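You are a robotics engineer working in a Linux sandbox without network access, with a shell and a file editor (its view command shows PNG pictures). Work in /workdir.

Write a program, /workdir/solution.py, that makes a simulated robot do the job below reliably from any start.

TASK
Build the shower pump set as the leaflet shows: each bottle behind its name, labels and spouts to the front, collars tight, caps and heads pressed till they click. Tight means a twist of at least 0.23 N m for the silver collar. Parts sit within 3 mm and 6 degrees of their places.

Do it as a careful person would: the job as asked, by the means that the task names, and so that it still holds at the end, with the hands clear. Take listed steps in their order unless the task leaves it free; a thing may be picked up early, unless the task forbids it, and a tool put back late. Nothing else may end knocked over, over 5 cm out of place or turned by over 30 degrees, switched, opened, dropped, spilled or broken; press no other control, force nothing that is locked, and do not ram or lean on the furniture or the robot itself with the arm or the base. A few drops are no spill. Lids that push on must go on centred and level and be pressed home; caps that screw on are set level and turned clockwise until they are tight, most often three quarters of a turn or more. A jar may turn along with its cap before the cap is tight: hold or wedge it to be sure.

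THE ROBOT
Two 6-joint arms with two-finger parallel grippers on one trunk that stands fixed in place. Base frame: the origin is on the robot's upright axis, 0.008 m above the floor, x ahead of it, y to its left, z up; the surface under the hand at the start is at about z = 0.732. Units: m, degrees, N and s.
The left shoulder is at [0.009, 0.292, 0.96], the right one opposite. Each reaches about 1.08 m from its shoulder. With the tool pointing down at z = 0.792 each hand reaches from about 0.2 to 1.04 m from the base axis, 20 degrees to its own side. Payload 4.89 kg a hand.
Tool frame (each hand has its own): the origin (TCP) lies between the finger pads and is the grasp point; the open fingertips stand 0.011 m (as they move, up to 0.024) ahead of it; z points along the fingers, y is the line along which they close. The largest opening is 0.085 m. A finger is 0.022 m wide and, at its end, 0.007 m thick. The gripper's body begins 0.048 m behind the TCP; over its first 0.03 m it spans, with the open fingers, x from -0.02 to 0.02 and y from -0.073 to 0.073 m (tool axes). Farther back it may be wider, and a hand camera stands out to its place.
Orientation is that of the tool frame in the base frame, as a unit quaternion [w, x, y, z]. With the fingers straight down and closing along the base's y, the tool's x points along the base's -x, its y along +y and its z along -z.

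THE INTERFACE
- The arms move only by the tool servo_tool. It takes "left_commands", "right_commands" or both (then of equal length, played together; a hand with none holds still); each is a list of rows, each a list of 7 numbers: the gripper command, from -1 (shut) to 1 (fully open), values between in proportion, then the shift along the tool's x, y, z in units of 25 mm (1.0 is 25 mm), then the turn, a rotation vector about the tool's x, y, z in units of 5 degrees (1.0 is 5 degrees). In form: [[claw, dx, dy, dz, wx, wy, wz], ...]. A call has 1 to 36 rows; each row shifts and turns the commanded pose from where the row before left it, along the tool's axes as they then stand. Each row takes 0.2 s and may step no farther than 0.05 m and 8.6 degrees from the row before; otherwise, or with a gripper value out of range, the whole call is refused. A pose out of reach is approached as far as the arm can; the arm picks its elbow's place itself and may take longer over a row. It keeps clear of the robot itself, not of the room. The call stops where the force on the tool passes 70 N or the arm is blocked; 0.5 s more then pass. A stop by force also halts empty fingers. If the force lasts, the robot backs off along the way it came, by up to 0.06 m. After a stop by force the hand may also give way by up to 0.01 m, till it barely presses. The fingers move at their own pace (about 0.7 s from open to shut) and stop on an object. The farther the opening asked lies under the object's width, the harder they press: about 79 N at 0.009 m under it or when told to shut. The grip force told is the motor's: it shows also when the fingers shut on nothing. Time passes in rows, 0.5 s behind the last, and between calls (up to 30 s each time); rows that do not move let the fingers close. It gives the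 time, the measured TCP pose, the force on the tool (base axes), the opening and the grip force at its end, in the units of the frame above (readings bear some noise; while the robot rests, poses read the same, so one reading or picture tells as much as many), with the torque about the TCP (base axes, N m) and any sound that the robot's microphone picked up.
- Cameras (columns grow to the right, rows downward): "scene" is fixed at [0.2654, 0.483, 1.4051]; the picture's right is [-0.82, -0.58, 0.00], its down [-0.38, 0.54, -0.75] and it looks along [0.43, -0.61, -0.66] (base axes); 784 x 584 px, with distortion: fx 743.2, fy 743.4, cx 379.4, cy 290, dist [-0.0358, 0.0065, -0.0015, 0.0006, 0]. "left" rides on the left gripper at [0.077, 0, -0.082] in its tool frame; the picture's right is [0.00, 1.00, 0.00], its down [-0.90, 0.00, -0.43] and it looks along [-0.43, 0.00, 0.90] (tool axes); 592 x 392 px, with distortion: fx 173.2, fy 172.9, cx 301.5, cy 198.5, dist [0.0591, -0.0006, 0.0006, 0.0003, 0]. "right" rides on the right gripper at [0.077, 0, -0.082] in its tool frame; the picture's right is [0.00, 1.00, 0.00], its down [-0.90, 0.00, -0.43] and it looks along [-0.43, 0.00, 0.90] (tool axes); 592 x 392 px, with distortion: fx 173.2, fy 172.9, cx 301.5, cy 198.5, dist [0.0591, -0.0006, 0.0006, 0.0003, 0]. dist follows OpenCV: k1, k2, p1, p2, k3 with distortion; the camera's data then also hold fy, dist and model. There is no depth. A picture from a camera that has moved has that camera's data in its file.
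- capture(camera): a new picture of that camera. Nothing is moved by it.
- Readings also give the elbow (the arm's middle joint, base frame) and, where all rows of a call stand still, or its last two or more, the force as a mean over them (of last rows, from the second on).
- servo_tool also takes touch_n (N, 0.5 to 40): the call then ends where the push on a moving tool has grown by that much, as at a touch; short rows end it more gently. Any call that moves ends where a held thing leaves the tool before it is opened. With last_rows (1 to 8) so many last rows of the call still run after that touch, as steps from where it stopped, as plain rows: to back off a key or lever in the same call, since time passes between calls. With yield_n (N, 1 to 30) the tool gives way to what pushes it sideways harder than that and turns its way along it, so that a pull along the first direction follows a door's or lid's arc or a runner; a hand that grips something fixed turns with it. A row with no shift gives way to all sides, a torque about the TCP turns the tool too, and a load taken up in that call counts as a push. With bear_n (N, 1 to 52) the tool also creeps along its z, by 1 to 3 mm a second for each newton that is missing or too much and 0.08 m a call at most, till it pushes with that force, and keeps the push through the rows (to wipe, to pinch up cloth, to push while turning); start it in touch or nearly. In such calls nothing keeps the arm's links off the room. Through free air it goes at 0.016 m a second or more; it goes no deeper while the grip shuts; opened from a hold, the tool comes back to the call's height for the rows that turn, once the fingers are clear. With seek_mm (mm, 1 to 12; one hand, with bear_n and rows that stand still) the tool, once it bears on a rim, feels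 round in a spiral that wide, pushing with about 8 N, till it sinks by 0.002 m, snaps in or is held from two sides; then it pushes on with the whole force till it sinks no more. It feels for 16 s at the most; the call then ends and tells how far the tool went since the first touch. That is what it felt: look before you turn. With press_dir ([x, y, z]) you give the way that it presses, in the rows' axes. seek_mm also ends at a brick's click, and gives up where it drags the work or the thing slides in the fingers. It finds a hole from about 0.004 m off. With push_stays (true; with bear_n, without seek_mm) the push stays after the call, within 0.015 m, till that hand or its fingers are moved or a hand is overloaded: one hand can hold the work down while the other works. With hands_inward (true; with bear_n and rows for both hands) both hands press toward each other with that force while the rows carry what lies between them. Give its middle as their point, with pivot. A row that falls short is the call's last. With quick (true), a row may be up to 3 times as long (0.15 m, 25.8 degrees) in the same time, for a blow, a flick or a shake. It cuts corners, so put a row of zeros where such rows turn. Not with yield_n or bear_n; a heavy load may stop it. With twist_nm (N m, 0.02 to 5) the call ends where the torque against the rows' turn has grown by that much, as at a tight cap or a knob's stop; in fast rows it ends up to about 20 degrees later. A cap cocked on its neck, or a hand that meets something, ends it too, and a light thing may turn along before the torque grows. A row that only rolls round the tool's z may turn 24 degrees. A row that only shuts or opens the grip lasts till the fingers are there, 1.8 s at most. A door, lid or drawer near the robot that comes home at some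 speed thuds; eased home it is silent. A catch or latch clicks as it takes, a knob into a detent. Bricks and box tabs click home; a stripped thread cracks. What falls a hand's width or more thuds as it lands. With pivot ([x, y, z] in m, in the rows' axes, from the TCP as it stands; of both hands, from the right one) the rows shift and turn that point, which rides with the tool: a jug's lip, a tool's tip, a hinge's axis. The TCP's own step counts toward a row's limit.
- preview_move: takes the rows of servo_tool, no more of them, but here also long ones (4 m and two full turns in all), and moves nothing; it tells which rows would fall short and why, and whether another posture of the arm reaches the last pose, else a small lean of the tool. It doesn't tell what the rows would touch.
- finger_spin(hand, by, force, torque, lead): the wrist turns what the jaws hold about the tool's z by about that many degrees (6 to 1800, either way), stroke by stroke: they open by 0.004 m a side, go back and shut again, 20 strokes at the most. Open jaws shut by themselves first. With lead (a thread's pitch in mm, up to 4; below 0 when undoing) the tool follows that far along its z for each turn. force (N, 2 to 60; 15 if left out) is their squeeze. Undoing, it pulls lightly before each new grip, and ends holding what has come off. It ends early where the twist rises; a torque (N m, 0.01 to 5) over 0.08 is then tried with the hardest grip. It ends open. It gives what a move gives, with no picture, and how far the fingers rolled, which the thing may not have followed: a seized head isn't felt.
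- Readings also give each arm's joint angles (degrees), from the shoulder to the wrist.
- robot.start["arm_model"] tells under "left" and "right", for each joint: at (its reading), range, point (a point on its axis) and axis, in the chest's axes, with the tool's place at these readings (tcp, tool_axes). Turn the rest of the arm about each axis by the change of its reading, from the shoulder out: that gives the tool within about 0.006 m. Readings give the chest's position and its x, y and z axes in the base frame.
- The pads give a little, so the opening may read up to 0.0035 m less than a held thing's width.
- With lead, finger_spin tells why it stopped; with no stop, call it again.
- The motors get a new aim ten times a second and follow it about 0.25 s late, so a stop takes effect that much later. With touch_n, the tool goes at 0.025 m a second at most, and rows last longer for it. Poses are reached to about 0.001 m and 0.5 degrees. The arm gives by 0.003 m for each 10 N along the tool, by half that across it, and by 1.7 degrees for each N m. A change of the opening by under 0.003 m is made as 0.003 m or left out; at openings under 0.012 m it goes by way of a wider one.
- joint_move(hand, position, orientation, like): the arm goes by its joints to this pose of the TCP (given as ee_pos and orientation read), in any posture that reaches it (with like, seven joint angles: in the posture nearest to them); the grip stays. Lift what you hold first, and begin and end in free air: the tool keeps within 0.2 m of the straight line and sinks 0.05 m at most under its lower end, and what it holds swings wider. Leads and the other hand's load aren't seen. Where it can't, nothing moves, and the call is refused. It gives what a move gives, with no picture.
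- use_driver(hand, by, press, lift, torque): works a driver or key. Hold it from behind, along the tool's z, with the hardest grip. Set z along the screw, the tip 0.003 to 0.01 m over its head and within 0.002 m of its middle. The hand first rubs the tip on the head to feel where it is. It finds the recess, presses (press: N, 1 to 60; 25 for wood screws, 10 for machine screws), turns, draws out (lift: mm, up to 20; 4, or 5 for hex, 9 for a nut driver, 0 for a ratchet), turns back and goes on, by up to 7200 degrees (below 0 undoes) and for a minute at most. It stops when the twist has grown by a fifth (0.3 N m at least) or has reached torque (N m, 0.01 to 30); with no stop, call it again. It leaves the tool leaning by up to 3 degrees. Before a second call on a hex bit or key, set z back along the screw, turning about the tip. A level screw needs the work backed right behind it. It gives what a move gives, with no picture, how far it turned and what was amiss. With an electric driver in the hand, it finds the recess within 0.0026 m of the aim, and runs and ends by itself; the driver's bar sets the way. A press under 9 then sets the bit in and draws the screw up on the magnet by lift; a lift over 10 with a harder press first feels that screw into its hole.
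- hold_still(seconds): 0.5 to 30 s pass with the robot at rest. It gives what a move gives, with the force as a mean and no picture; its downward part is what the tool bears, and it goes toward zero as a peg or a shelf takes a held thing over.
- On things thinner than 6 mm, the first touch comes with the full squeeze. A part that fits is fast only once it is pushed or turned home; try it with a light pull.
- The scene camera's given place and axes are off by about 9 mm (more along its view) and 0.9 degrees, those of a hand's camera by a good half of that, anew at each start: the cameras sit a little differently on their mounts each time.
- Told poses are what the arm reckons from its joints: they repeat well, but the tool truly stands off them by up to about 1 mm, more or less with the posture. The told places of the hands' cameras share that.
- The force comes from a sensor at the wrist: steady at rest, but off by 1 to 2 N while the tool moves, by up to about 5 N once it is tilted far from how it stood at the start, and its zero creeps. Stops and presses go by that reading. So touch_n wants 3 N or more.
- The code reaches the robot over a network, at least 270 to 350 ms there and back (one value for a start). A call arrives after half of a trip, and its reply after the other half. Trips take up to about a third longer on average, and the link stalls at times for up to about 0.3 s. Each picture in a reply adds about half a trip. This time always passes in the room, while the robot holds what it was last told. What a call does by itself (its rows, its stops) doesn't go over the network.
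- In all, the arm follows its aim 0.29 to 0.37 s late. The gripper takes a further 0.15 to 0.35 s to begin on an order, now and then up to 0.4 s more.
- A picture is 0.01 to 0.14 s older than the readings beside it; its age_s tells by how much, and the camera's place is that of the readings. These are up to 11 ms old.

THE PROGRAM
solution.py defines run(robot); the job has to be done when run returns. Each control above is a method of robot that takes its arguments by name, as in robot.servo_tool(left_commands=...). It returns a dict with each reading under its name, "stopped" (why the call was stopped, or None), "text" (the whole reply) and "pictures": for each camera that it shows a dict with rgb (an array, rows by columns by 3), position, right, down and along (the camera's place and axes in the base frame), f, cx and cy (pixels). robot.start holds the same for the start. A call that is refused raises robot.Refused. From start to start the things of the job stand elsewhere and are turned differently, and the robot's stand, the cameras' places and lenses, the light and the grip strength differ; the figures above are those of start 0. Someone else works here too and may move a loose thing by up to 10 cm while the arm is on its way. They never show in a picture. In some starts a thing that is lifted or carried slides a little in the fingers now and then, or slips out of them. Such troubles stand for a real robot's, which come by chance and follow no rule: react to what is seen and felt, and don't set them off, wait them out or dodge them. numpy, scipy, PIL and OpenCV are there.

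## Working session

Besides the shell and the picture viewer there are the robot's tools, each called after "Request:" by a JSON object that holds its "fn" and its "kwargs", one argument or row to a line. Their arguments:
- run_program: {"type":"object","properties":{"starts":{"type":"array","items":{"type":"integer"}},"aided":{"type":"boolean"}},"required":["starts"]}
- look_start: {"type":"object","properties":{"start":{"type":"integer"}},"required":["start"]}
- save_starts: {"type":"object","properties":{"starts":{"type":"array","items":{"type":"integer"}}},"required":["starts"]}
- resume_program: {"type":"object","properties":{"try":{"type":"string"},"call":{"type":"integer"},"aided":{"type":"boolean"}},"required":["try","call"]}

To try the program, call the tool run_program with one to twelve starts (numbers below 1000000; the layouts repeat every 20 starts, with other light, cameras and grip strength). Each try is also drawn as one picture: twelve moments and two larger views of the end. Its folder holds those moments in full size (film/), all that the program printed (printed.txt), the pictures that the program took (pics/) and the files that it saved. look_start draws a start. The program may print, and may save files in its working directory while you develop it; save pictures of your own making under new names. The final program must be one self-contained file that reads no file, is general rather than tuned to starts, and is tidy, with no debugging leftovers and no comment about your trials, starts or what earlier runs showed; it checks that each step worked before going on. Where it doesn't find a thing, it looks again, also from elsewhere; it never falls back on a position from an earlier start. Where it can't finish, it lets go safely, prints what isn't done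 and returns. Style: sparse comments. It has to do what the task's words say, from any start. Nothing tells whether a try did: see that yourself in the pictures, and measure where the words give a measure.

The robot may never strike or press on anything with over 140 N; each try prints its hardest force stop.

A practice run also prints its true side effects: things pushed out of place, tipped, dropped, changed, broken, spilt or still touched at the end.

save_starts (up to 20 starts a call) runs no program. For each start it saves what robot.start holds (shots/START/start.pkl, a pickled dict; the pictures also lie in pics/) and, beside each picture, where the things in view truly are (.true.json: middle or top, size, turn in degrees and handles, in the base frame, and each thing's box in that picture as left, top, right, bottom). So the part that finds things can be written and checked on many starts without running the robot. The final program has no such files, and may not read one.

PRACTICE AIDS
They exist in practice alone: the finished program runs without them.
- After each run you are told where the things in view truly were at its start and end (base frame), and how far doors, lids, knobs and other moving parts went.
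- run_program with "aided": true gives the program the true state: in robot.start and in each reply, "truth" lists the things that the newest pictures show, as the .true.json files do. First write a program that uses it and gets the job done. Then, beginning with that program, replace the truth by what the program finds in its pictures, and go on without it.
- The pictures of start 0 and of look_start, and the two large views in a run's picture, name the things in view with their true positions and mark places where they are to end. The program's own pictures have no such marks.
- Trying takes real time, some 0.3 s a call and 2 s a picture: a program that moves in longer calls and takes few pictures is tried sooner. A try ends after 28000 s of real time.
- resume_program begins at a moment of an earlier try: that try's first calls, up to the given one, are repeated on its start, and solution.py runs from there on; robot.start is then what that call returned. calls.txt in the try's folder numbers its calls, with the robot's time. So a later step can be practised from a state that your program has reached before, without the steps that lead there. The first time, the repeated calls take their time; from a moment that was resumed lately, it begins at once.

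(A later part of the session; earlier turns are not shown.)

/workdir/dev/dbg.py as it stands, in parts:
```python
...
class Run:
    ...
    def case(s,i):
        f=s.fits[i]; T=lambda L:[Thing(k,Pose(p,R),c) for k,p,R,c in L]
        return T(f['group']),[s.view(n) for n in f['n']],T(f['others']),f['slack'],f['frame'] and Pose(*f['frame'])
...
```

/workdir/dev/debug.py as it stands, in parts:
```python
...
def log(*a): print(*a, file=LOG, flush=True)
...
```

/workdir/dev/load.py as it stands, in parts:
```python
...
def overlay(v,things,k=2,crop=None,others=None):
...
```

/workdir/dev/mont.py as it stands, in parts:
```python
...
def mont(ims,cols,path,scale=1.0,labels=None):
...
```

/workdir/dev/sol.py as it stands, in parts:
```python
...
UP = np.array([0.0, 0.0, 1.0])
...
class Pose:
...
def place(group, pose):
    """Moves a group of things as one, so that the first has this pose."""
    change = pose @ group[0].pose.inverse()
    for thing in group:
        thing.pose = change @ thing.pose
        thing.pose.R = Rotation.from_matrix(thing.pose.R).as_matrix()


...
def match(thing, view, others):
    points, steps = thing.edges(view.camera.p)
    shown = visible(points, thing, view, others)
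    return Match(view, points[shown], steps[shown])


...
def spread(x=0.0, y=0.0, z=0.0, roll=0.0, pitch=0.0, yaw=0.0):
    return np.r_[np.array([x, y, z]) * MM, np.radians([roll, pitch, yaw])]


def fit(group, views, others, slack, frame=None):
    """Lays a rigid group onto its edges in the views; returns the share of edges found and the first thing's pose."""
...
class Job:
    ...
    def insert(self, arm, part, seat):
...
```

Request:
{"fn": "run_program", "kwargs": {
  "starts": [41,42,43,44,45,46,47,48,49,50,51,54]
}}

```text
start 41: the program ran to its end; ended at 935 s after 426 calls; force stops 0; side effects: none; picture: runs/019_start41/film.png
truly, at the start (base frame, m): pump stand middle [0.817, -0.067, 0.812], turned -76.0 degrees; black drip tray middle [0.649, 0.008, 0.754], turned 92.0 degrees; drip grate middle [0.645, -0.263, 0.757], turned -95.0 degrees; shampoo refill bottle middle [0.795, 0.324, 0.806], turned -120.0 degrees; white pump middle [0.912, -0.281, 0.834], turned -84.0 degrees; conditioner refill bottle middle [0.831, 0.137, 0.806], turned -77.0 degrees; white pump middle [0.917, -0.325, 0.834], turned -84.0 degrees; body wash refill bottle middle [0.832, 0.246, 0.806], turned -71.0 degrees; white pump middle [0.922, -0.369, 0.834], turned -84.0 degrees; bamboo top plate middle [0.92, 0.164, 0.75], turned 95.0 degrees; silver collar middle [0.753, 0.116, 0.753], turned -82.0 degrees; black pump head middle [0.82, -0.241, 0.755], turned -84.0 degrees; silver collar middle [0.667, 0.162, 0.753], turned -83.0 degrees; black pump head middle [0.726, -0.283, 0.755], turned -70.0 degrees; silver collar middle [0.621, 0.231, 0.753], turned 19.0 degrees; black pump head middle [0.767, -0.356, 0.755], turned -100.0 degrees
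truly, at the end (base frame, m): pump stand middle [0.65, -0.043, 0.812], turned -76.0 degrees; black drip tray middle [0.615, -0.052, 0.767], turned 103.0 degrees; drip grate middle [0.616, -0.052, 0.775], turned -76.0 degrees; shampoo refill bottle middle [0.667, 0.025, 0.82], turned -77.0 degrees; white pump middle [0.667, 0.025, 0.846], turned -76.0 degrees; conditioner refill bottle middle [0.682, -0.035, 0.82], turned -76.0 degrees; white pump middle [0.682, -0.035, 0.846], turned -85.0 degrees; body wash refill bottle middle [0.696, -0.095, 0.82], turned -76.0 degrees; white pump middle [0.696, -0.095, 0.846], turned -78.0 degrees; bamboo top plate middle [0.682, -0.035, 0.862], turned 104.0 degrees; silver collar middle [0.667, 0.025, 0.879], turned -124.0 degrees; black pump head middle [0.68, -0.099, 0.919], turned -76.0 degrees; silver collar middle [0.696, -0.095, 0.879], turned -35.0 degrees; black pump head middle [0.651, 0.021, 0.919], turned -77.0 degrees; silver collar middle [0.682, -0.035, 0.879], turned 157.0 degrees; black pump head middle [0.665, -0.039, 0.919], turned -77.0 degrees

start 42: the program ran to its end; ended at 1134 s after 452 calls; force stops 0; side effects: none; picture: runs/019_start42/film.png
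truly, at the start (base frame, m): pump stand middle [0.783, 0.115, 0.821], turned 9.0 degrees; black drip tray middle [0.531, -0.15, 0.759], turned -155.0 degrees; drip grate middle [0.663, -0.327, 0.763], turned 5.0 degrees; shampoo refill bottle middle [0.831, 0.37, 0.815], turned -87.0 degrees; white pump middle [0.875, -0.096, 0.844], turned -81.0 degrees; conditioner refill bottle middle [0.809, 0.253, 0.815], turned -102.0 degrees; white pump middle [0.882, -0.143, 0.844], turned -81.0 degrees; body wash refill bottle middle [0.75, 0.354, 0.815], turned 31.0 degrees; white pump middle [0.89, -0.189, 0.844], turned -81.0 degrees; bamboo top plate middle [0.492, 0.15, 0.755], turned -134.0 degrees; silver collar middle [0.718, 0.268, 0.758], turned 142.0 degrees; black pump head middle [0.639, -0.036, 0.76], turned -117.0 degrees; silver collar middle [0.658, 0.295, 0.758], turned -168.0 degrees; black pump head middle [0.725, -0.122, 0.76], turned -59.0 degrees; silver collar middle [0.592, 0.32, 0.758], turned -102.0 degrees; black pump head middle [0.673, -0.24, 0.76], turned -100.0 degrees
truly, at the end (base frame, m): pump stand middle [0.515, -0.226, 0.821], turned 54.0 degrees; black drip tray middle [0.546, -0.249, 0.773], turned -126.0 degrees; drip grate middle [0.545, -0.248, 0.781], turned 54.0 degrees; shampoo refill bottle middle [0.448, -0.258, 0.829], turned 54.0 degrees; white pump middle [0.525, -0.153, 0.857], turned -153.0 degrees; conditioner refill bottle middle [0.487, -0.204, 0.829], turned 54.0 degrees; white pump middle [0.487, -0.204, 0.857], turned -158.0 degrees; body wash refill bottle middle [0.526, -0.153, 0.829], turned 53.0 degrees; white pump middle [0.448, -0.257, 0.857], turned -96.0 degrees; bamboo top plate middle [0.486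, -0.205, 0.874], turned -126.0 degrees; silver collar middle [0.487, -0.204, 0.892], turned 104.0 degrees; black pump head middle [0.501, -0.215, 0.934], turned 54.0 degrees; silver collar middle [0.448, -0.258, 0.892], turned -66.0 degrees; black pump head middle [0.54, -0.164, 0.934], turned 53.0 degrees; silver collar middle [0.526, -0.153, 0.892], turned -119.0 degrees; black pump head middle [0.463, -0.268, 0.934], turned 54.0 degrees
@24 ('tray', 0) Trying again: the tray has moved.

start 43: the program ran to its end; ended at 1226 s after 467 calls; force stops 0; side effects: none; picture: runs/019_start43/film.png
truly, at the start (base frame, m): pump stand middle [0.848, 0.115, 0.817], turned 96.0 degrees; black drip tray middle [0.535, 0.153, 0.755], turned 28.0 degrees; drip grate middle [0.592, -0.009, 0.758], turned -111.0 degrees; shampoo refill bottle middle [0.835, 0.487, 0.811], turned -96.0 degrees; white pump middle [0.882, -0.094, 0.84], turned -95.0 degrees; conditioner refill bottle middle [0.816, 0.297, 0.811], turned -139.0 degrees; white pump middle [0.878, -0.141, 0.84], turned -95.0 degrees; body wash refill bottle middle [0.808, 0.388, 0.811], turned 134.0 degrees; white pump middle [0.874, -0.188, 0.84], turned -95.0 degrees; bamboo top plate middle [0.577, 0.403, 0.751], turned 99.0 degrees; silver collar middle [0.707, 0.248, 0.754], turned -76.0 degrees; black pump head middle [0.73, 0.036, 0.756], turned -65.0 degrees; silver collar middle [0.663, 0.316, 0.754], turned -88.0 degrees; black pump head middle [0.746, -0.047, 0.756], turned -121.0 degrees; silver collar middle [0.695, 0.458, 0.754], turned -63.0 degrees; black pump head middle [0.677, -0.176, 0.756], turned -81.0 degrees
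truly, at the end (base frame, m): pump stand middle [0.591, 0.044, 0.817], turned 96.0 degrees; black drip tray middle [0.628, 0.047, 0.769], turned -84.0 degrees; drip grate middle [0.628, 0.048, 0.777], turned -84.0 degrees; shampoo refill bottle middle [0.563, -0.024, 0.825], turned 96.0 degrees; white pump middle [0.548, 0.106, 0.853], turned -146.0 degrees; conditioner refill bottle middle [0.556, 0.04, 0.825], turned 96.0 degrees; white pump middle [0.556, 0.04, 0.853], turned -141.0 degrees; body wash refill bottle middle [0.548, 0.106, 0.825], turned 96.0 degrees; white pump middle [0.563, -0.024, 0.853], turned -162.0 degrees; bamboo top plate middle [0.555, 0.041, 0.871], turned 96.0 degrees; silver collar middle [0.563, -0.024, 0.888], turned 8.0 degrees; black pump head middle [0.581, -0.022, 0.93], turned 97.0 degrees; silver collar middle [0.556, 0.04, 0.888], turned -67.0 degrees; black pump head middle [0.574, 0.042, 0.93], turned 96.0 degrees; silver collar middle [0.548, 0.106, 0.888], turned 19.0 degrees; black pump head middle [0.566, 0.108, 0.93], turned 96.0 degrees
@114 ('bottle', 2) Trying again: the label is not at the front.

start 44: the program ran to its end; ended at 272 s after 90 calls; force stops 0; side effects: none; picture: runs/019_start44/film.png
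truly, at the start (base frame, m): pump stand middle [0.746, -0.074, 0.807], turned -89.0 degrees; black drip tray middle [0.545, -0.105, 0.744], turned -33.0 degrees; drip grate middle [0.493, -0.279, 0.748], turned 19.0 degrees; shampoo refill bottle middle [0.813, 0.315, 0.801], turned -70.0 degrees; white pump middle [0.811, -0.271, 0.831], turned -94.0 degrees; conditioner refill bottle middle [0.825, 0.109, 0.801], turned -107.0 degrees; white pump middle [0.807, -0.319, 0.831], turned -94.0 degrees; body wash refill bottle middle [0.806, 0.233, 0.801], turned -114.0 degrees; white pump middle [0.803, -0.366, 0.831], turned -94.0 degrees; bamboo top plate middle [0.543, 0.231, 0.741], turned -92.0 degrees; silver collar middle [0.752, 0.103, 0.744], turned -111.0 degrees; black pump head middle [0.694, -0.25, 0.746], turned 111.0 degrees; silver collar middle [0.608, 0.039, 0.744], turned -120.0 degrees; black pump head middle [0.667, -0.299, 0.746], turned -94.0 degrees; silver collar middle [0.655, 0.107, 0.744], turned 82.0 degrees; black pump head middle [0.634, -0.367, 0.746], turned 152.0 degrees
truly, at the end (base frame, m): pump stand middle [0.638, -0.104, 0.814], turned -88.0 degrees; black drip tray middle [0.601, -0.104, 0.766], turned 92.0 degrees; drip grate middle [0.601, -0.106, 0.774], turned -89.0 degrees; shampoo refill bottle middle [0.813, 0.315, 0.801], turned -70.0 degrees; white pump middle [0.811, -0.271, 0.831], turned -94.0 degrees; conditioner refill bottle middle [0.825, 0.109, 0.801], turned -107.0 degrees; white pump middle [0.807, -0.319, 0.831], turned -94.0 degrees; body wash refill bottle middle [0.806, 0.233, 0.801], turned -114.0 degrees; white pump middle [0.803, -0.366, 0.831], turned -94.0 degrees; bamboo top plate middle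 [0.543, 0.231, 0.741], turned -92.0 degrees; silver collar middle [0.752, 0.103, 0.744], turned -111.0 degrees; black pump head middle [0.694, -0.25, 0.746], turned 111.0 degrees; silver collar middle [0.601, 0.043, 0.744], turned -119.0 degrees; black pump head middle [0.667, -0.299, 0.746], turned -94.0 degrees; silver collar middle [0.655, 0.107, 0.744], turned 82.0 degrees; black pump head middle [0.634, -0.367, 0.746], turned 152.0 degrees
@57 ('bottle', 0) Trying again: the part slipped out.
@65 ('bottle', 0) Trying again: the stand was not found.
@73 ('bottle', 0) Trying again: the stand was not found.
@81 ('bottle', 0) Trying again: the stand was not found.
@89 ('bottle', 0) Trying again: the stand was not found.
Stopped: the stand was not found. Not fitted: bottle 1, bottle 2, bottle 3, plate 1, cap 1, cap 2, pump 1, pump 2, pump 3, collar 1, collar 2, collar 3, head 1, head 2, head 3

start 45: the program ran to its end; ended at 680 s after 380 calls; force stops 0; side effects: none; picture: runs/019_start45/film.png
truly, at the start (base frame, m): pump stand middle [0.743, -0.001, 0.8], turned -85.0 degrees; black drip tray middle [0.537, 0.039, 0.743], turned 35.0 degrees; drip grate middle [0.863, -0.009, 0.746], turned 105.0 degrees; shampoo refill bottle middle [0.825, 0.261, 0.795], turned -82.0 degrees; white pump middle [0.858, -0.218, 0.822], turned -101.0 degrees; conditioner refill bottle middle [0.841, 0.171, 0.795], turned -60.0 degrees; white pump middle [0.849, -0.261, 0.822], turned -101.0 degrees; body wash refill bottle middle [0.74, 0.294, 0.795], turned -100.0 degrees; white pump middle [0.841, -0.304, 0.822], turned -101.0 degrees; bamboo top plate middle [0.511, 0.261, 0.739], turned 74.0 degrees; silver collar middle [0.753, 0.208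, 0.742], turned 136.0 degrees; black pump head middle [0.642, -0.187, 0.744], turned -85.0 degrees; silver collar middle [0.671, 0.189, 0.742], turned -114.0 degrees; black pump head middle [0.725, -0.207, 0.744], turned -31.0 degrees; silver collar middle [0.656, 0.317, 0.742], turned -75.0 degrees; black pump head middle [0.743, -0.309, 0.744], turned -65.0 degrees
truly, at the end (base frame, m): pump stand middle [0.456, -0.044, 0.8], turned -85.0 degrees; black drip tray middle [0.421, -0.047, 0.756], turned -85.0 degrees; drip grate middle [0.421, -0.048, 0.764], turned -85.0 degrees; shampoo refill bottle middle [0.483, 0.019, 0.808], turned -85.0 degrees; white pump middle [0.858, -0.218, 0.822], turned -101.0 degrees; conditioner refill bottle middle [0.488, -0.041, 0.808], turned -85.0 degrees; white pump middle [0.849, -0.261, 0.822], turned -101.0 degrees; body wash refill bottle middle [0.493, -0.101, 0.808], turned -85.0 degrees; white pump middle [0.841, -0.304, 0.822], turned -101.0 degrees; bamboo top plate middle [0.454, 0.288, 0.739], turned 74.0 degrees; silver collar middle [0.753, 0.208, 0.742], turned 136.0 degrees; black pump head middle [0.642, -0.187, 0.744], turned -85.0 degrees; silver collar middle [0.671, 0.189, 0.742], turned -114.0 degrees; black pump head middle [0.725, -0.207, 0.744], turned -31.0 degrees; silver collar middle [0.656, 0.317, 0.742], turned -75.0 degrees; black pump head middle [0.743, -0.309, 0.744], turned -65.0 degrees
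@174 ('plate', 0) Trying again: the plate does not go into its seat.
@237 ('plate', 0) Trying again: the plate does not go into its seat.
@301 ('plate', 0) Trying again: the plate does not go into its seat.
@367 ('plate', 0) Trying again: the plate does not go into its seat.
@379 ('plate', 0) Trying again: the plate has moved.
Stopped: the plate has moved. Not fitted: plate 1, cap 1, cap 2, pump 1, pump 2, pump 3, collar 1, collar 2, collar 3, head 1, head 2, head 3

start 46: the program ran to its end; ended at 794 s after 440 calls; force stops 0; side effects: none; picture: runs/019_start46/film.png
truly, at the start (base frame, m): pump stand middle [0.796, -0.121, 0.82], turned 179.0 degrees; black drip tray middle [0.591, -0.103, 0.759], turned 101.0 degrees; drip grate middle [0.59, -0.319, 0.762], turned -63.0 degrees; shampoo refill bottle middle [0.886, 0.315, 0.814], turned -56.0 degrees; white pump middle [0.802, -0.298, 0.843], turned -98.0 degrees; conditioner refill bottle middle [0.906, 0.076, 0.814], turned -111.0 degrees; white pump middle [0.796, -0.345, 0.843], turned -98.0 degrees; body wash refill bottle middle [0.914, 0.19, 0.814], turned -79.0 degrees; white pump middle [0.789, -0.391, 0.843], turned -98.0 degrees; bamboo top plate middle [0.616, 0.222, 0.755], turned -106.0 degrees; silver collar middle [0.817, 0.001, 0.758], turned 155.0 degrees; black pump head middle [0.733, -0.226, 0.76], turned -97.0 degrees; silver collar middle [0.722, 0.186, 0.758], turned -107.0 degrees; black pump head middle [0.708, -0.289, 0.76], turned -94.0 degrees; silver collar middle [0.784, 0.157, 0.758], turned 154.0 degrees; black pump head middle [0.704, -0.345, 0.76], turned -94.0 degrees
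truly, at the end (base frame, m): pump stand middle [0.62, -0.06, 0.82], turned 179.0 degrees; black drip tray middle [0.621, -0.022, 0.773], turned -1.0 degrees; drip grate middle [0.621, -0.023, 0.781], turned -1.0 degrees; shampoo refill bottle middle [0.684, -0.096, 0.829], turned 177.0 degrees; white pump middle [0.802, -0.298, 0.843], turned -98.0 degrees; conditioner refill bottle middle [0.62, -0.095, 0.829], turned 178.0 degrees; white pump middle [0.796, -0.345, 0.843], turned -98.0 degrees; body wash refill bottle middle [0.554, -0.093, 0.829], turned 179.0 degrees; white pump middle [0.789, -0.391, 0.843], turned -98.0 degrees; bamboo top plate middle [0.616, 0.222, 0.755], turned -105.0 degrees; silver collar middle [0.817, 0.001, 0.758], turned 155.0 degrees; black pump head middle [0.733, -0.226, 0.76], turned -97.0 degrees; silver collar middle [0.722, 0.186, 0.758], turned -107.0 degrees; black pump head middle [0.708, -0.289, 0.76], turned -94.0 degrees; silver collar middle [0.784, 0.157, 0.758], turned 154.0 degrees; black pump head middle [0.704, -0.345, 0.76], turned -94.0 degrees
@174 ('plate', 0) Trying again: the plate does not go into its seat.
@244 ('plate', 0) Trying again: the plate does not go into its seat.
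@306 ('plate', 0) Trying again: the plate does not go into its seat.
@371 ('plate', 0) Trying again: the plate does not go into its seat.
@432 ('plate', 0) Trying again: the plate does not go into its seat.
Stopped: the plate does not go into its seat. Not fitted: plate 1, cap 1, cap 2, pump 1, pump 2, pump 3, collar 1, collar 2, collar 3, head 1, head 2, head 3

start 47: the program ran to its end; ended at 984 s after 420 calls; force stops 0; side effects: none; picture: runs/019_start47/film.png
truly, at the start (base frame, m): pump stand middle [0.85, -0.064, 0.804], turned -165.0 degrees; black drip tray middle [0.664, -0.062, 0.747], turned -95.0 degrees; drip grate middle [0.551, -0.083, 0.75], turned -59.0 degrees; shampoo refill bottle middle [0.933, 0.248, 0.798], turned -123.0 degrees; white pump middle [0.84, -0.329, 0.825], turned -96.0 degrees; conditioner refill bottle middle [0.812, 0.084, 0.798], turned 138.0 degrees; white pump middle [0.835, -0.372, 0.825], turned -96.0 degrees; body wash refill bottle middle [0.894, 0.127, 0.798], turned 18.0 degrees; white pump middle [0.831, -0.415, 0.825], turned -96.0 degrees; bamboo top plate middle [0.545, 0.16, 0.744], turned 127.0 degrees; silver collar middle [0.722, 0.087, 0.746], turned -90.0 degrees; black pump head middle [0.686, -0.253, 0.748], turned -95.0 degrees; silver collar middle [0.713, 0.155, 0.746], turned -122.0 degrees; black pump head middle [0.687, -0.207, 0.748], turned -76.0 degrees; silver collar middle [0.755, 0.256, 0.746], turned -59.0 degrees; black pump head middle [0.664, -0.31, 0.748], turned -64.0 degrees
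truly, at the end (base frame, m): pump stand middle [0.635, -0.061, 0.804], turned -166.0 degrees; black drip tray middle [0.627, -0.027, 0.76], turned -166.0 degrees; drip grate middle [0.627, -0.028, 0.768], turned -166.0 degrees; shampoo refill bottle middle [0.701, -0.077, 0.812], turned -166.0 degrees; white pump middle [0.702, -0.077, 0.837], turned 120.0 degrees; conditioner refill bottle middle [0.644, -0.092, 0.812], turned -166.0 degrees; white pump middle [0.644, -0.092, 0.837], turned 102.0 degrees; body wash refill bottle middle [0.585, -0.107, 0.812], turned -165.0 degrees; white pump middle [0.585, -0.108, 0.837], turned 110.0 degrees; bamboo top plate middle [0.643, -0.093, 0.853], turned 14.0 degrees; silver collar middle [0.701, -0.077, 0.869], turned -124.0 degrees; black pump head middle [0.581, -0.092, 0.908], turned -165.0 degrees; silver collar middle [0.644, -0.092, 0.869], turned 174.0 degrees; black pump head middle [0.64, -0.076, 0.908], turned -165.0 degrees; silver collar middle [0.585, -0.107, 0.87], turned -77.0 degrees; black pump head middle [0.698, -0.061, 0.908], turned -166.0 degrees

start 48: the program ran to its end; ended at 1138 s after 485 calls; force stops 0; side effects: none; picture: runs/019_start48/film.png
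truly, at the start (base frame, m): pump stand middle [0.74, -0.079, 0.795], turned -97.0 degrees; black drip tray middle [0.55, -0.096, 0.739], turned 18.0 degrees; drip grate middle [0.42, -0.229, 0.742], turned 2.0 degrees; shampoo refill bottle middle [0.799, 0.263, 0.79], turned -80.0 degrees; white pump middle [0.747, -0.274, 0.817], turned -96.0 degrees; conditioner refill bottle middle [0.747, 0.084, 0.79], turned -6.0 degrees; white pump middle [0.742, -0.317, 0.817], turned -96.0 degrees; body wash refill bottle middle [0.83, 0.186, 0.79], turned 166.0 degrees; white pump middle [0.738, -0.36, 0.817], turned -96.0 degrees; bamboo top plate middle [0.604, 0.149, 0.735], turned -102.0 degrees; silver collar middle [0.681, 0.089, 0.738], turned -84.0 degrees; black pump head middle [0.573, -0.195, 0.74], turned -124.0 degrees; silver collar middle [0.769, 0.186, 0.738], turned -27.0 degrees; black pump head middle [0.65, -0.245, 0.74], turned -57.0 degrees; silver collar middle [0.694, 0.218, 0.738], turned 57.0 degrees; black pump head middle [0.63, -0.378, 0.74], turned -176.0 degrees
truly, at the end (base frame, m): pump stand middle [0.439, -0.001, 0.795], turned -97.0 degrees; black drip tray middle [0.405, 0.004, 0.752], turned 83.0 degrees; drip grate middle [0.405, 0.003, 0.759], turned -97.0 degrees; shampoo refill bottle middle [0.478, 0.053, 0.803], turned -97.0 degrees; white pump middle [0.478, 0.054, 0.828], turned 180.0 degrees; conditioner refill bottle middle [0.471, -0.005, 0.803], turned -97.0 degrees; white pump middle [0.471, -0.006, 0.828], turned 175.0 degrees; body wash refill bottle middle [0.464, -0.064, 0.803], turned -98.0 degrees; white pump middle [0.464, -0.064, 0.828], turned 171.0 degrees; bamboo top plate middle [0.471, -0.004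, 0.845], turned -97.0 degrees; silver collar middle [0.478, 0.053, 0.861], turned 7.0 degrees; black pump head middle [0.462, 0.056, 0.899], turned -97.0 degrees; silver collar middle [0.464, -0.064, 0.861], turned 125.0 degrees; black pump head middle [0.448, -0.062, 0.899], turned -97.0 degrees; silver collar middle [0.471, -0.005, 0.861], turned -150.0 degrees; black pump head middle [0.454, -0.004, 0.899], turned -97.0 degrees
@129 ('bottle', 2) Trying again: the label is not at the front.

start 49: the program ran to its end; ended at 137 s after 53 calls; force stops 0; side effects: none; picture: runs/019_start49/film.png
truly, at the start (base frame, m): pump stand middle [0.697, -0.039, 0.807], turned -137.0 degrees; black drip tray middle [0.497, -0.081, 0.752], turned -79.0 degrees; drip grate middle [0.419, -0.268, 0.755], turned -35.0 degrees; shampoo refill bottle middle [0.679, 0.336, 0.802], turned -178.0 degrees; white pump middle [0.769, -0.249, 0.828], turned -66.0 degrees; conditioner refill bottle middle [0.777, 0.152, 0.802], turned -69.0 degrees; white pump middle [0.786, -0.288, 0.828], turned -66.0 degrees; body wash refill bottle middle [0.695, 0.248, 0.802], turned -90.0 degrees; white pump middle [0.803, -0.326, 0.828], turned -66.0 degrees; bamboo top plate middle [0.433, 0.191, 0.748], turned -151.0 degrees; silver collar middle [0.522, 0.066, 0.751], turned -75.0 degrees; black pump head middle [0.582, -0.226, 0.753], turned -117.0 degrees; silver collar middle [0.677, 0.123, 0.751], turned -71.0 degrees; black pump head middle [0.669, -0.286, 0.753], turned -91.0 degrees; silver collar middle [0.631, 0.215, 0.751], turned -110.0 degrees; black pump head middle [0.676, -0.349, 0.753], turned -135.0 degrees
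truly, at the end (base frame, m): pump stand middle [0.697, -0.039, 0.807], turned -137.0 degrees; black drip tray middle [0.488, -0.082, 0.752], turned -79.0 degrees; drip grate middle [0.419, -0.268, 0.755], turned -35.0 degrees; shampoo refill bottle middle [0.679, 0.336, 0.802], turned -178.0 degrees; white pump middle [0.769, -0.249, 0.828], turned -66.0 degrees; conditioner refill bottle middle [0.777, 0.152, 0.802], turned -69.0 degrees; white pump middle [0.786, -0.288, 0.828], turned -66.0 degrees; body wash refill bottle middle [0.695, 0.248, 0.802], turned -90.0 degrees; white pump middle [0.803, -0.326, 0.828], turned -66.0 degrees; bamboo top plate middle [0.433, 0.191, 0.748], turned -151.0 degrees; silver collar middle [0.522, 0.066, 0.751], turned -75.0 degrees; black pump head middle [0.582, -0.226, 0.753], turned -117.0 degrees; silver collar middle [0.677, 0.123, 0.751], turned -71.0 degrees; black pump head middle [0.669, -0.286, 0.753], turned -91.0 degrees; silver collar middle [0.631, 0.215, 0.751], turned -110.0 degrees; black pump head middle [0.676, -0.349, 0.753], turned -135.0 degrees
@26 ('tray', 0) Trying again: the part slipped out.
@30 ('tray', 0) Trying again: the tray has moved.
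@34 ('tray', 0) Trying again: the tray has moved.
@44 ('tray', 0) Trying again: the tray was not gripped.
@52 ('tray', 0) Trying again: the tray was not found.
Stopped: the tray was not found. Not fitted: tray 1, grate 1, bottle 1, bottle 2, bottle 3, plate 1, cap 1, cap 2, pump 1, pump 2, pump 3, collar 1, collar 2, collar 3, head 1, head 2, head 3

start 50: the program ran to its end; ended at 438 s after 207 calls; force stops 0; side effects: none; picture: runs/019_start50/film.png
truly, at the start (base frame, m): pump stand middle [0.837, -0.095, 0.816], turned -74.0 degrees; black drip tray middle [0.566, -0.099, 0.758], turned 154.0 degrees; drip grate middle [0.642, -0.281, 0.761], turned 81.0 degrees; shampoo refill bottle middle [0.88, 0.29, 0.81], turned -107.0 degrees; white pump middle [0.847, -0.311, 0.838], turned -87.0 degrees; conditioner refill bottle middle [0.855, 0.107, 0.81], turned -98.0 degrees; white pump middle [0.85, -0.355, 0.838], turned -87.0 degrees; body wash refill bottle middle [0.82, 0.19, 0.81], turned -108.0 degrees; white pump middle [0.853, -0.399, 0.838], turned -87.0 degrees; bamboo top plate middle [0.575, 0.118, 0.754], turned -21.0 degrees; silver collar middle [0.699, 0.001, 0.757], turned 67.0 degrees; black pump head middle [0.751, -0.268, 0.759], turned -92.0 degrees; silver collar middle [0.748, 0.13, 0.757], turned -87.0 degrees; black pump head middle [0.76, -0.318, 0.759], turned -89.0 degrees; silver collar middle [0.778, 0.255, 0.757], turned -80.0 degrees; black pump head middle [0.744, -0.392, 0.759], turned -73.0 degrees
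truly, at the end (base frame, m): pump stand middle [0.574, -0.105, 0.816], turned -74.0 degrees; black drip tray middle [0.54, -0.115, 0.771], turned -74.0 degrees; drip grate middle [0.54, -0.115, 0.779], turned 106.0 degrees; shampoo refill bottle middle [0.589, -0.036, 0.824], turned -73.0 degrees; white pump middle [0.847, -0.311, 0.838], turned -87.0 degrees; conditioner refill bottle middle [0.606, -0.095, 0.824], turned -72.0 degrees; white pump middle [0.85, -0.355, 0.838], turned -87.0 degrees; body wash refill bottle middle [0.623, -0.154, 0.824], turned -73.0 degrees; white pump middle [0.853, -0.399, 0.838], turned -87.0 degrees; bamboo top plate middle [0.576, 0.119, 0.754], turned -17.0 degrees; silver collar middle [0.699, 0.001, 0.757], turned 67.0 degrees; black pump head middle [0.751, -0.268, 0.759], turned -92.0 degrees; silver collar middle [0.748, 0.13, 0.757], turned -87.0 degrees; black pump head middle [0.76, -0.318, 0.759], turned -89.0 degrees; silver collar middle [0.778, 0.255, 0.757], turned -80.0 degrees; black pump head middle [0.744, -0.392, 0.759], turned -73.0 degrees
@174 ('plate', 0) Trying again: the part slipped out.
@182 ('plate', 0) Trying again: the plate was not found.
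@190 ('plate', 0) Trying again: the plate was not found.
@198 ('plate', 0) Trying again: the plate was not found.
@206 ('plate', 0) Trying again: the plate was not found.
Stopped: the plate was not found. Not fitted: plate 1, cap 1, cap 2, pump 1, pump 2, pump 3, collar 1, collar 2, collar 3, head 1, head 2, head 3

start 51: the program ran to its end; ended at 631 s after 353 calls; force stops 0; side effects: none; picture: runs/019_start51/film.png
truly, at the start (base frame, m): pump stand middle [0.666, 0.028, 0.813], turned -87.0 degrees; black drip tray middle [0.793, 0.013, 0.754], turned -97.0 degrees; drip grate middle [0.47, -0.286, 0.758], turned 51.0 degrees; shampoo refill bottle middle [0.794, 0.416, 0.808], turned -58.0 degrees; white pump middle [0.729, -0.177, 0.836], turned -72.0 degrees; conditioner refill bottle middle [0.762, 0.248, 0.808], turned -61.0 degrees; white pump middle [0.743, -0.22, 0.836], turned -72.0 degrees; body wash refill bottle middle [0.683, 0.345, 0.808], turned -34.0 degrees; white pump middle [0.756, -0.263, 0.836], turned -72.0 degrees; bamboo top plate middle [0.405, 0.303, 0.751], turned 50.0 degrees; silver collar middle [0.665, 0.245, 0.754], turned -94.0 degrees; black pump head middle [0.492, -0.072, 0.756], turned -103.0 degrees; silver collar middle [0.549, 0.243, 0.754], turned -65.0 degrees; black pump head middle [0.623, -0.186, 0.756], turned -68.0 degrees; silver collar middle [0.58, 0.322, 0.754], turned -99.0 degrees; black pump head middle [0.528, -0.128, 0.756], turned -67.0 degrees
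truly, at the end (base frame, m): pump stand middle [0.666, 0.028, 0.813], turned -87.0 degrees; black drip tray middle [0.63, 0.026, 0.768], turned -87.0 degrees; drip grate middle [0.63, 0.026, 0.776], turned 93.0 degrees; shampoo refill bottle middle [0.695, 0.092, 0.822], turned -87.0 degrees; white pump middle [0.729, -0.177, 0.836], turned -72.0 degrees; conditioner refill bottle middle [0.699, 0.029, 0.822], turned -87.0 degrees; white pump middle [0.743, -0.22, 0.836], turned -72.0 degrees; body wash refill bottle middle [0.703, -0.033, 0.822], turned -87.0 degrees; white pump middle [0.756, -0.263, 0.836], turned -72.0 degrees; bamboo top plate middle [0.337, 0.376, 0.751], turned 53.0 degrees; silver collar middle [0.665, 0.245, 0.754], turned -94.0 degrees; black pump head middle [0.492, -0.072, 0.756], turned -103.0 degrees; silver collar middle [0.549, 0.243, 0.754], turned -65.0 degrees; black pump head middle [0.623, -0.186, 0.756], turned -68.0 degrees; silver collar middle [0.58, 0.322, 0.754], turned -99.0 degrees; black pump head middle [0.528, -0.128, 0.756], turned -67.0 degrees
@158 ('plate', 0) Trying again: the plate does not go into its seat.
@170 ('plate', 0) Trying again: the plate has moved.
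@226 ('plate', 0) Trying again: the plate does not go into its seat.
@288 ('plate', 0) Trying again: the plate does not go into its seat.
@344 ('plate', 0) Trying again: the plate does not go into its seat.
Stopped: the plate does not go into its seat. Not fitted: plate 1, cap 1, cap 2, pump 1, pump 2, pump 3, collar 1, collar 2, collar 3, head 1, head 2, head 3

start 54: the program ran to its end; ended at 1217 s after 473 calls; force stops 0; side effects: none; picture: runs/019_start54/film.png
truly, at the start (base frame, m): pump stand middle [0.872, -0.098, 0.81], turned 63.0 degrees; black drip tray middle [0.603, -0.185, 0.755], turned 86.0 degrees; drip grate middle [0.6, -0.387, 0.758], turned 77.0 degrees; shampoo refill bottle middle [0.968, 0.242, 0.805], turned 109.0 degrees; white pump middle [0.844, -0.326, 0.831], turned -78.0 degrees; conditioner refill bottle middle [0.844, 0.088, 0.805], turned -85.0 degrees; white pump middle [0.852, -0.367, 0.831], turned -78.0 degrees; body wash refill bottle middle [0.842, 0.201, 0.805], turned -137.0 degrees; white pump middle [0.861, -0.409, 0.831], turned -78.0 degrees; bamboo top plate middle [0.658, 0.035, 0.752], turned -77.0 degrees; silver collar middle [0.781, 0.084, 0.755], turned -83.0 degrees; black pump head middle [0.686, -0.123, 0.756], turned -118.0 degrees; silver collar middle [0.714, 0.186, 0.755], turned -102.0 degrees; black pump head middle [0.682, -0.243, 0.756], turned -69.0 degrees; silver collar middle [0.773, 0.232, 0.755], turned -119.0 degrees; black pump head middle [0.712, -0.331, 0.756], turned -61.0 degrees
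truly, at the end (base frame, m): pump stand middle [0.531, -0.24, 0.81], turned 63.0 degrees; black drip tray middle [0.561, -0.255, 0.768], turned -117.0 degrees; drip grate middle [0.561, -0.254, 0.775], turned -117.0 degrees; shampoo refill bottle middle [0.475, -0.277, 0.818], turned 63.0 degrees; white pump middle [0.475, -0.276, 0.843], turned -25.0 degrees; conditioner refill bottle middle [0.502, -0.224, 0.818], turned 63.0 degrees; white pump middle [0.502, -0.224, 0.843], turned -40.0 degrees; body wash refill bottle middle [0.53, -0.173, 0.818], turned 63.0 degrees; white pump middle [0.53, -0.173, 0.843], turned 90.0 degrees; bamboo top plate middle [0.502, -0.225, 0.859], turned 63.0 degrees; silver collar middle [0.475, -0.277, 0.875], turned 52.0 degrees; black pump head middle [0.517, -0.231, 0.912], turned 63.0 degrees; silver collar middle [0.502, -0.224, 0.875], turned 121.0 degrees; black pump head middle [0.49, -0.284, 0.912], turned 63.0 degrees; silver collar middle [0.53, -0.173, 0.875], turned -98.0 degrees; black pump head middle [0.722, -0.355, 0.756], turned -104.0 degrees
@437 ('head', 2) Trying again: the head does not sit right.
@445 ('head', 2) Trying again: the head was not found.
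@454 ('head', 2) Trying again: the head was not found.
@463 ('head', 2) Trying again: the head was not found.
@472 ('head', 2) Trying again: the head was not found.
Stopped: the head was not found. Not fitted: head 3
```

```bash
cd /workdir; cat > dev/lg.sh <<'E'
#!/bin/bash
# lg.sh RUN FROM TO : log lines between two call numbers
awk -v a=$2 -v b=$3 '{ if (match($0,/[#@][0-9]+/)) n=substr($0,RSTART+1,RLENGTH-1)+0; if (n>=a && n<=b && NF) print }' /workdir/runs/$1/log.txt | grep -v "${4:-sightings}" | sed 's/stopped in row \([0-9]*\) ([a-z]* hand): the /STOP\1 /; s/force on the tool changed.*/touch/; s/touch_n=5 //; s/^ *//' | cut -c1-150
E
chmod +x dev/lg.sh; dev/lg.sh 019_start44 48 59; echo; dev/lg.sh 019_start49 22 34 xx; echo; dev/lg.sh 019_start50 168 176
```

```text
#48 t119 l grip n1 g22 -> 708.9 -75.4 787.7 y2.1 F -0.1 -0.1 0.2 T 0.01 gap 22.4/0  
#49 t120 l go n3 g22 -> 708.7 -75.5 822.4 y2.1 F -0.3 -0.3 -0.3 T 0.0 gap 22.4/0  
inspect @49 left grate 708.5 -75.5 753.8 y-89 t1 [0.0 -38.3 19.2 y0 t0]
fit24 @50 sight stand 0.65 d -0.1 0.5 0.2 r -0.2 -0.8 -0.1
fit25 @50 inspect grate 0.88 d -0.3 0.3 0.0 r -0.0 -0.0 -0.0
OFF grate 0.5 -0.2 0.0 -0.0
== install @50 bottle 0
relocate @50 stand 747.0 -73.9 735.7 y-89 t1
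pick @50 left stand 747.0 -73.9 735.7 y-89 t1 [0.0 5.9 50.6 y180 t180]
#51 t130 l travel n21 g18 -> 751.5 -73.2 905.9 y-88.5 F -0.7 -0.3 -0.3 T 0.0 gap 17.6/0  
fit26 @52 track stand 0.66 d 1.6 -0.5 -0.0 r 0.0 0.0 -0.1
#53 t132 l go n5 g18 -> 752.3 -75.3 820.3 y-88.5 F -0.2 0.0 0.0 T 0.02 gap 17.6/0  
#54 t135 l feel n7 g18 -> 751.7 -75.2 786.1 y-89.0 F -0.2 0.1 0.4 T 0.01 gap 17.6/0  
fit27 @55 track stand 0.64 d -0.5 -0.5 -0.0 r 0.0 0.0 0.1
#56 t137 l grip n1 g0 -> 751.7 -75.2 786.3 y-88.9 F -0.2 0.1 0.4 T 0.11 gap 7.6/39  
set_down @56 left [485.0 -150.0 735.0 y-89 t0]
#57 t141 l travel n23 g0 -> 594.2 -120.2 826.7 y-88.8 F -0.1 -0.1 0.0 T -0.01 gap 0.0/31 STOP14 held thing left the tool; the comma 
TROUBLE ('bottle', 0) the part slipped out
== install @57 bottle 0
relocate @57 stand 588.8 -119.8 776.1 y-89 t0
pick @57 left stand 588.8 -119.8 776.1 y-89 t0 [0.0 5.9 50.6 y180 t180]
#58 t147 l travel n11 g18 -> 594.5 -119.0 905.1 y-88.8 F -0.4 0.1 -0.3 T 0.0 gap 18.0/0  
fit28 @59 track stand 0.07 d -0.4 -6.4 -0.0 r -0.0 0.0 -0.1

#22 t64 l go n6 g49 -> 497.2 -80.3 799.5 y-78.7 F -0.2 0.1 0.1 T 0.03 gap 49.2/0  
#23 t66 l feel n6 g49 -> 497.2 -81.4 772.9 y-78.7 F -0.2 0.0 0.7 T -0.03 gap 49.2/0  
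fit1 @24 track tray 0.58 d -0.2 -0.5 0.0 r 0.0 0.0 0.2
fit2 @24 sightings tray 0.58 d -0.0 1.1 0.0 r 0.0 0.0 0.2
fit5 @24 sightings tray 0.31 d 1.4 1.4 -0.0 r 0.0 0.0 1.5
#25 t69 l grip n1 g36 -> 497.2 -81.4 773.1 y-78.7 F 0.0 0.1 0.5 T -0.02 gap 39.1/22  
insert @25 left tray 497.0 -80.6 743.5 y101 t0 [-0.0 -33.8 13.1 y180 t0]
#26 t71 l travel n21 g36 -> 497.4 -81.5 913.1 y-78.7 F -0.3 -0.2 0.2 T 0.0 gap 36.4/0 STOP7 held thing left the tool; the comman thud
TROUBLE ('tray', 0) the part slipped out
== install @26 tray 0
pick @26 left tray 497.2 -80.6 883.5 y101 t0 [0.0 0.0 29.8 y-0 t180]
#27 t74 l travel n7 g49 -> 497.2 -81.1 939.8 y-78.7 F -0.6 -0.4 -0.4 T -0.03 gap 49.2/0  
fit6 @28 track tray 0.14 d -0.6 6.2 0.0 r 0.0 -0.0 -0.2
fit7 @28 sightings tray 0.38 d 0.8 1.0 -0.0 r 0.0 0.0 -1.1
fit9 @28 sightings tray 0.31 d 0.4 0.1 0.0 r 0.0 0.0 1.5
fit10 @28 sightings tray 0.35 d -2.9 -0.6 0.0 r -0.0 0.0 1.7
#29 t79 l travel n19 g49 -> 497.1 -80.8 1023.3 y0.2 F -0.4 -0.1 0.3 T -0.02 gap 49.6/0  
fit11 @30 track tray 0.19 d -4.9 1.7 0.0 r 0.0 -0.0 -0.1
fit12 @30 sightings tray 0.50 d 0.4 -0.4 0.0 r -0.0 -0.0 1.7
fit14 @30 sightings tray 0.49 d -0.9 -0.5 0.0 r -0.0 -0.0 -0.1
TROUBLE ('tray', 0) the tray has moved
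== install @30 tray 0
pick @30 left tray 619.8 -61.2 883.5 y-137 t0 [0.0 0.0 29.8 y-0 t180]
#31 t84 l travel n13 g49 -> 620.5 -61.4 939.8 y42.6 F -0.4 -0.4 0.3 T 0.01 gap 49.2/0  
fit16 @32 track tray 0.17 d -0.9 -3.1 -0.0 r -0.0 -0.0 3.5
#33 t88 l travel n14 g49 -> 620.2 -60.7 1024.0 y0.1 F -0.1 -0.6 -0.6 T -0.01 gap 49.2/0  
fit21 @34 track tray 0.16 d -5.0 9.3 -0.0 r -0.0 -0.0 0.2
fit22 @34 sightings tray 0.49 d 2.1 1.2 -0.0 r 0.0 -0.0 -0.0
fit23 @34 sightings tray 0.45 d 0.3 0.8 0.0 r -0.0 0.0 0.4
fit24 @34 sightings tray 0.38 d 0.3 -0.4 0.0 r -0.0 -0.0 -0.0
fit25 @34 sightings tray 0.43 d 1.6 1.1 0.0 r 0.0 -0.0 0.8
TROUBLE ('tray', 0) the tray has moved
== install @34 tray 0
pick @34 left tray 639.2 -23.0 883.5 y-137 t0 [0.0 0.0 29.8 y-0 t180]

#168 t336 l travel n14 g55 -> 575.8 117.7 918.9 y-21.7 F 0.9 0.3 0.6 T 0.02 gap 55.6/0  
fit112 @169 track plate 0.95 d 0.2 -0.1 0.0 r 0.0 0.0 0.0
#170 t339 l go n6 g55 -> 576.0 116.5 798.8 y-21.7 F 0.3 0.2 0.7 T 0.01 gap 55.6/0  
#171 t341 l feel n6 g55 -> 575.5 117.8 772.4 y-21.2 F 0.5 0.2 0.3 T 0.01 gap 55.6/0  
fit113 @172 track plate 0.93 d -0.2 -0.1 0.0 r 0.0 0.0 0.1
#173 t343 l grip n1 g39 -> 575.5 117.7 772.6 y-21.2 F 0.6 0.1 0.6 T 0.02 gap 45.5/39  
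insert @173 left plate 575.5 117.7 749.1 y159 t0 [0.0 33.5 112.3 y-0 t0]
#174 t345 l travel n29 g39 -> 575.8 117.0 929.1 y-21.1 F 0.7 0.0 0.0 T 0.0 gap 39.6/0 STOP7 held thing left the tool; the comman thud
TROUBLE ('plate', 0) the part slipped out
== install @174 plate 0
pick @174 left plate 575.9 117.1 905.6 y159 t0 [0.0 0.0 23.4 y-0 t180]
#175 t348 l travel n8 g55 -> 575.6 116.9 955.5 y-21.1 F 0.8 0.7 -0.4 T -0.01 gap 55.6/0  
fit114 @176 track plate 0.07 d -1.5 -1.7 0.0 r -0.0 0.0 3.5
```

```bash
cd /workdir && dev/lg.sh 019_start45 118 142 'sightings\|align'; echo; dev/lg.sh 019_start51 104 124 'sightings\|align'; grep -h "TIGHT" runs/019_*/log.txt | tr '\n' ';'
```

```text
#118 t268 l grip n1 g31 -> 493.8 -100.6 875.1 y4.6 F 0.5 -0.5 0.0 T 0.02 gap 31.2/0  
#119 t269 l go n3 g31 -> 493.7 -100.3 910.7 y4.6 F 0.3 0.0 -0.5 T 0.0 gap 31.2/0  
inspect @119 left bottle 493.5 -100.9 747.2 y95 t0 [60.4 33.1 13.6 y180 t0]
fit90 @120 sight stand 0.60 d 0.2 0.2 0.4 r 0.0 0.0 -0.0
fit91 @120 inspect bottle 0.62 d -0.1 0.3 -0.0 r 0.0 -0.0 0.4
OFF bottle -0.1 -0.5 -0.0 0.4
== install @120 plate 0
pick @120 left plate 510.8 262.1 734.2 y74 t0 [0.0 0.0 23.5 y180 t180]
#121 t275 l travel n17 g55 -> 510.8 262.0 904.1 y73.7 F 0.3 -0.1 -0.2 T 0.01 gap 55.3/0  
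fit92 @122 track plate 0.95 d 0.4 0.1 0.0 r 0.0 0.0 0.0
#123 t278 l go n6 g55 -> 510.3 262.5 783.4 y74.3 F 0.6 0.0 -0.2 T 0.02 gap 55.3/0  
#124 t280 l feel n6 g55 -> 510.9 262.2 758.0 y73.7 F 0.4 0.1 0.2 T 0.02 gap 55.3/0  
fit93 @125 track plate 0.95 d -0.3 -0.1 0.0 r 0.0 0.0 0.0
#126 t283 l grip n1 g39 -> 510.8 262.2 758.0 y73.7 F 0.8 0.0 0.0 T 0.01 gap 44.7/52  
insert @126 left plate 510.8 262.1 734.2 y74 t0 [0.0 33.1 111.0 y180 t0]
#127 t288 l travel n19 g39 -> 489.8 -41.3 911.4 y94.9 F 0.6 0.3 -0.7 T 0.01 gap 44.7/52  
fit94 @128 track stand 0.66 d 1.3 -4.5 0.0 r -0.0 -0.0 0.5
fit95 @128 held_at plate 0.87 d 0.0 0.4 0.1 r 0.0 0.0 0.3
fit96 @128 held_at plate 0.87 d 0.0 0.4 0.1 r 0.0 0.0 0.3
fit97 @128 sight stand 0.66 d 0.1 0.1 0.1 r -0.0 0.1 0.0
#129 t291 l go n2 g39 -> 493.5 -38.1 903.4 y94.9 F 0.3 0.1 -0.5 T 0.02 gap 44.7/53  
fit98 @130 held_at plate 0.88 d -0.6 -0.3 -0.0 r 0.0 0.1 0.0
fit99 @130 held_at plate 0.88 d -0.6 -0.3 -0.0 r 0.0 0.1 0.0
fit100 @130 sight stand 0.64 d -0.2 -0.1 -0.1 r 0.0 0.0 -0.0
#131 t294 l feel n16 g39 -> 494.0 -38.7 892.1 y94.9 F 0.2 0.0 0.3 T 0.03 gap 44.7/52 STOP8 touch
#132 t295 l go n2 g39 -> 492.5 -38.4 903.0 y94.9 F -0.2 -0.3 -1.2 T 0.01 gap 44.7/52  
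fit101 @133 held_at plate 0.89 d 0.5 0.1 -0.0 r 0.0 -0.2 -0.1
fit102 @133 held_at plate 0.89 d 0.5 0.1 -0.1 r 0.0 -0.1 -0.0
fit103 @133 sight stand 0.65 d 0.6 -0.3 0.5 r 0.0 0.1 0.0
#134 t298 l feel n16 g39 -> 492.3 -38.2 892.3 y94.9 F 0.0 -0.1 1.0 T 0.01 gap 44.7/52 STOP7 touch
#135 t299 l go n2 g39 -> 493.4 -38.4 903.9 y95.4 F 0.5 -0.5 -1.4 T -0.01 gap 44.7/53  
fit104 @136 held_at plate 0.89 d -0.1 0.2 0.0 r 0.0 -0.0 -0.1
fit105 @136 held_at plate 0.89 d -0.1 0.2 0.1 r 0.0 -0.0 -0.1
fit106 @136 sight stand 0.65 d -0.1 0.0 0.0 r 0.0 0.0 -0.0
#138 t304 l feel n16 g39 -> 493.3 -38.1 892.2 y95.4 F 0.6 -0.3 1.1 T 0.03 gap 44.7/53 STOP7 touch
#139 t305 l go n2 g39 -> 493.5 -37.1 903.6 y94.8 F 0.1 -0.2 -1.3 T -0.01 gap 44.7/52  
fit107 @140 held_at plate 0.89 d 0.5 -0.3 0.1 r 0.0 -0.1 0.2
fit108 @140 held_at plate 0.89 d 0.5 -0.3 0.1 r 0.0 -0.1 0.2
fit109 @140 sight stand 0.65 d 0.6 -0.4 0.4 r 0.0 0.1 0.0

#104 t233 l travel n17 g56 -> 405.0 303.7 916.0 y50.1 F 0.0 -0.2 0.1 T 0.0 gap 55.9/0  
fit87 @105 track plate 0.96 d 0.2 0.3 0.0 r 0.0 0.0 0.0
#106 t236 l go n6 g56 -> 405.0 302.9 794.9 y50.1 F -0.6 -0.5 0.1 T 0.0 gap 55.9/0  
#107 t238 l feel n6 g56 -> 405.9 303.0 769.1 y50.6 F -0.1 0.3 -0.3 T 0.01 gap 55.9/0  
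fit88 @108 track plate 0.95 d 0.1 0.3 0.0 r 0.0 0.0 -0.0
#109 t240 l grip n1 g40 -> 405.9 303.0 769.2 y50.6 F -0.2 -0.4 -0.1 T 0.01 gap 46.1/41  
insert @109 left plate 405.9 303.0 745.6 y51 t0 [0.0 34.0 114.1 y180 t0]
#110 t245 l travel n21 g40 -> 698.8 30.1 928.2 y93.4 F 0.0 0.2 -0.1 T 0.0 gap 46.1/41  
fit89 @111 track stand 0.64 d 0.2 -4.6 -0.0 r 0.0 0.0 0.2
fit90 @111 held_at plate 0.82 d -0.2 -0.1 -0.3 r -0.0 0.1 -0.2
fit91 @111 held_at plate 0.82 d -0.2 -0.1 -0.4 r -0.0 0.1 -0.1
fit92 @111 sight stand 0.64 d -0.2 0.3 -0.6 r 0.0 -0.0 -0.0
#112 t247 l go n2 g40 -> 704.4 30.6 919.6 y93.4 F -0.2 -0.5 -0.3 T 0.01 gap 46.1/41  
fit93 @113 held_at plate 0.86 d 0.4 0.1 0.3 r -0.0 0.2 0.0
fit94 @113 held_at plate 0.86 d 0.4 0.1 0.3 r -0.0 0.1 0.0
fit95 @113 sight stand 0.61 d -0.6 0.0 -0.3 r 0.1 -0.0 -0.5
#116 t253 l feel n16 g40 -> 703.6 29.6 907.2 y93.4 F -0.2 0.2 0.6 T 0.02 gap 46.1/41 STOP7 touch
#117 t254 l go n2 g40 -> 704.9 29.5 918.0 y93.4 F -0.2 0.7 -0.6 T -0.02 gap 46.1/41  
fit96 @118 held_at plate 0.88 d 0.0 -0.3 -0.1 r -0.0 -0.1 0.1
fit97 @118 held_at plate 0.88 d 0.0 -0.3 -0.2 r -0.0 -0.1 0.1
fit98 @118 sight stand 0.60 d -0.1 -0.1 -0.6 r 0.1 -0.1 -0.0
#122 t260 l feel n15 g40 -> 703.6 28.9 907.5 y92.9 F -0.3 0.3 1.7 T 0.0 gap 46.1/40 STOP6 touch
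#123 t262 l go n2 g40 -> 703.5 28.7 917.6 y92.9 F 0.2 -0.2 -0.8 T -0.01 gap 46.1/41  
fit99 @124 held_at plate 0.86 d -0.0 0.4 0.3 r 0.0 0.2 -0.1
fit100 @124 held_at plate 0.86 d -0.0 0.4 0.4 r 0.0 0.1 -0.1
fit101 @124 sight stand 0.61 d -0.3 0.2 -0.4 r 0.1 -0.0 -0.0
  TIGHT 0.36 turned 1029 sunk 7.4;  TIGHT 0.59 turned 1051 sunk 7.9;  TIGHT 0.61 turned 1052 sunk 9.1;  TIGHT 0.60 turned 1124 sunk 8.9;  TIGHT 0.37 turned 1166 sunk 9.2;  TIGHT 0.39 turned 1212 sunk 10.7;  TIGHT 0.42 turned 1266 sunk 10.9;  TIGHT 0.40 turned 1266 sunk 9.7;  TIGHT 0.45 turned 1266 sunk 10.7;  TIGHT 0.40 turned 1143 sunk 10.6;  TIGHT 0.39 turned 1140 sunk 9.1;  TIGHT 0.40 turned 1143 sunk 9.3;  TIGHT 0.41 turned 1344 sunk 11.4;  TIGHT 0.39 turned 1381 sunk 11.4;  TIGHT 0.40 turned 1364 sunk 10.0;  TIGHT 0.43 turned 1181 sunk 9.2;  TIGHT 0.37 turned 1200 sunk 8.3;  TIGHT 0.39 turned 1201 sunk 8.2;
```

```bash
cd /workdir && cat > /tmp/t.py <<'E'
import sys; sys.path.insert(0,'/workdir/dev')
from dbg import *
ims=[]
for r,i in (('019_start45',94),('019_start51',89)):
    R=Run(r); g,V,o,sl,fr=R.case(i); c=V[0].tool.p-.02*UP
    ims.append(overlay(V[0],g,2,(c,140),o+g)); print(fit(g,V,o,spread(.3,.3,yaw=.1))[0])
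    if i==94: place(g,Pose(*R.fits[i]['pose'])); ims.append(overlay(V[0],g,2,(c,140),o+g))
mont(ims,3,'pics/m.png')
E
OMP_NUM_THREADS=1 python /tmp/t.py
```

```text
0.591840347136838
0.5768137677493516
```

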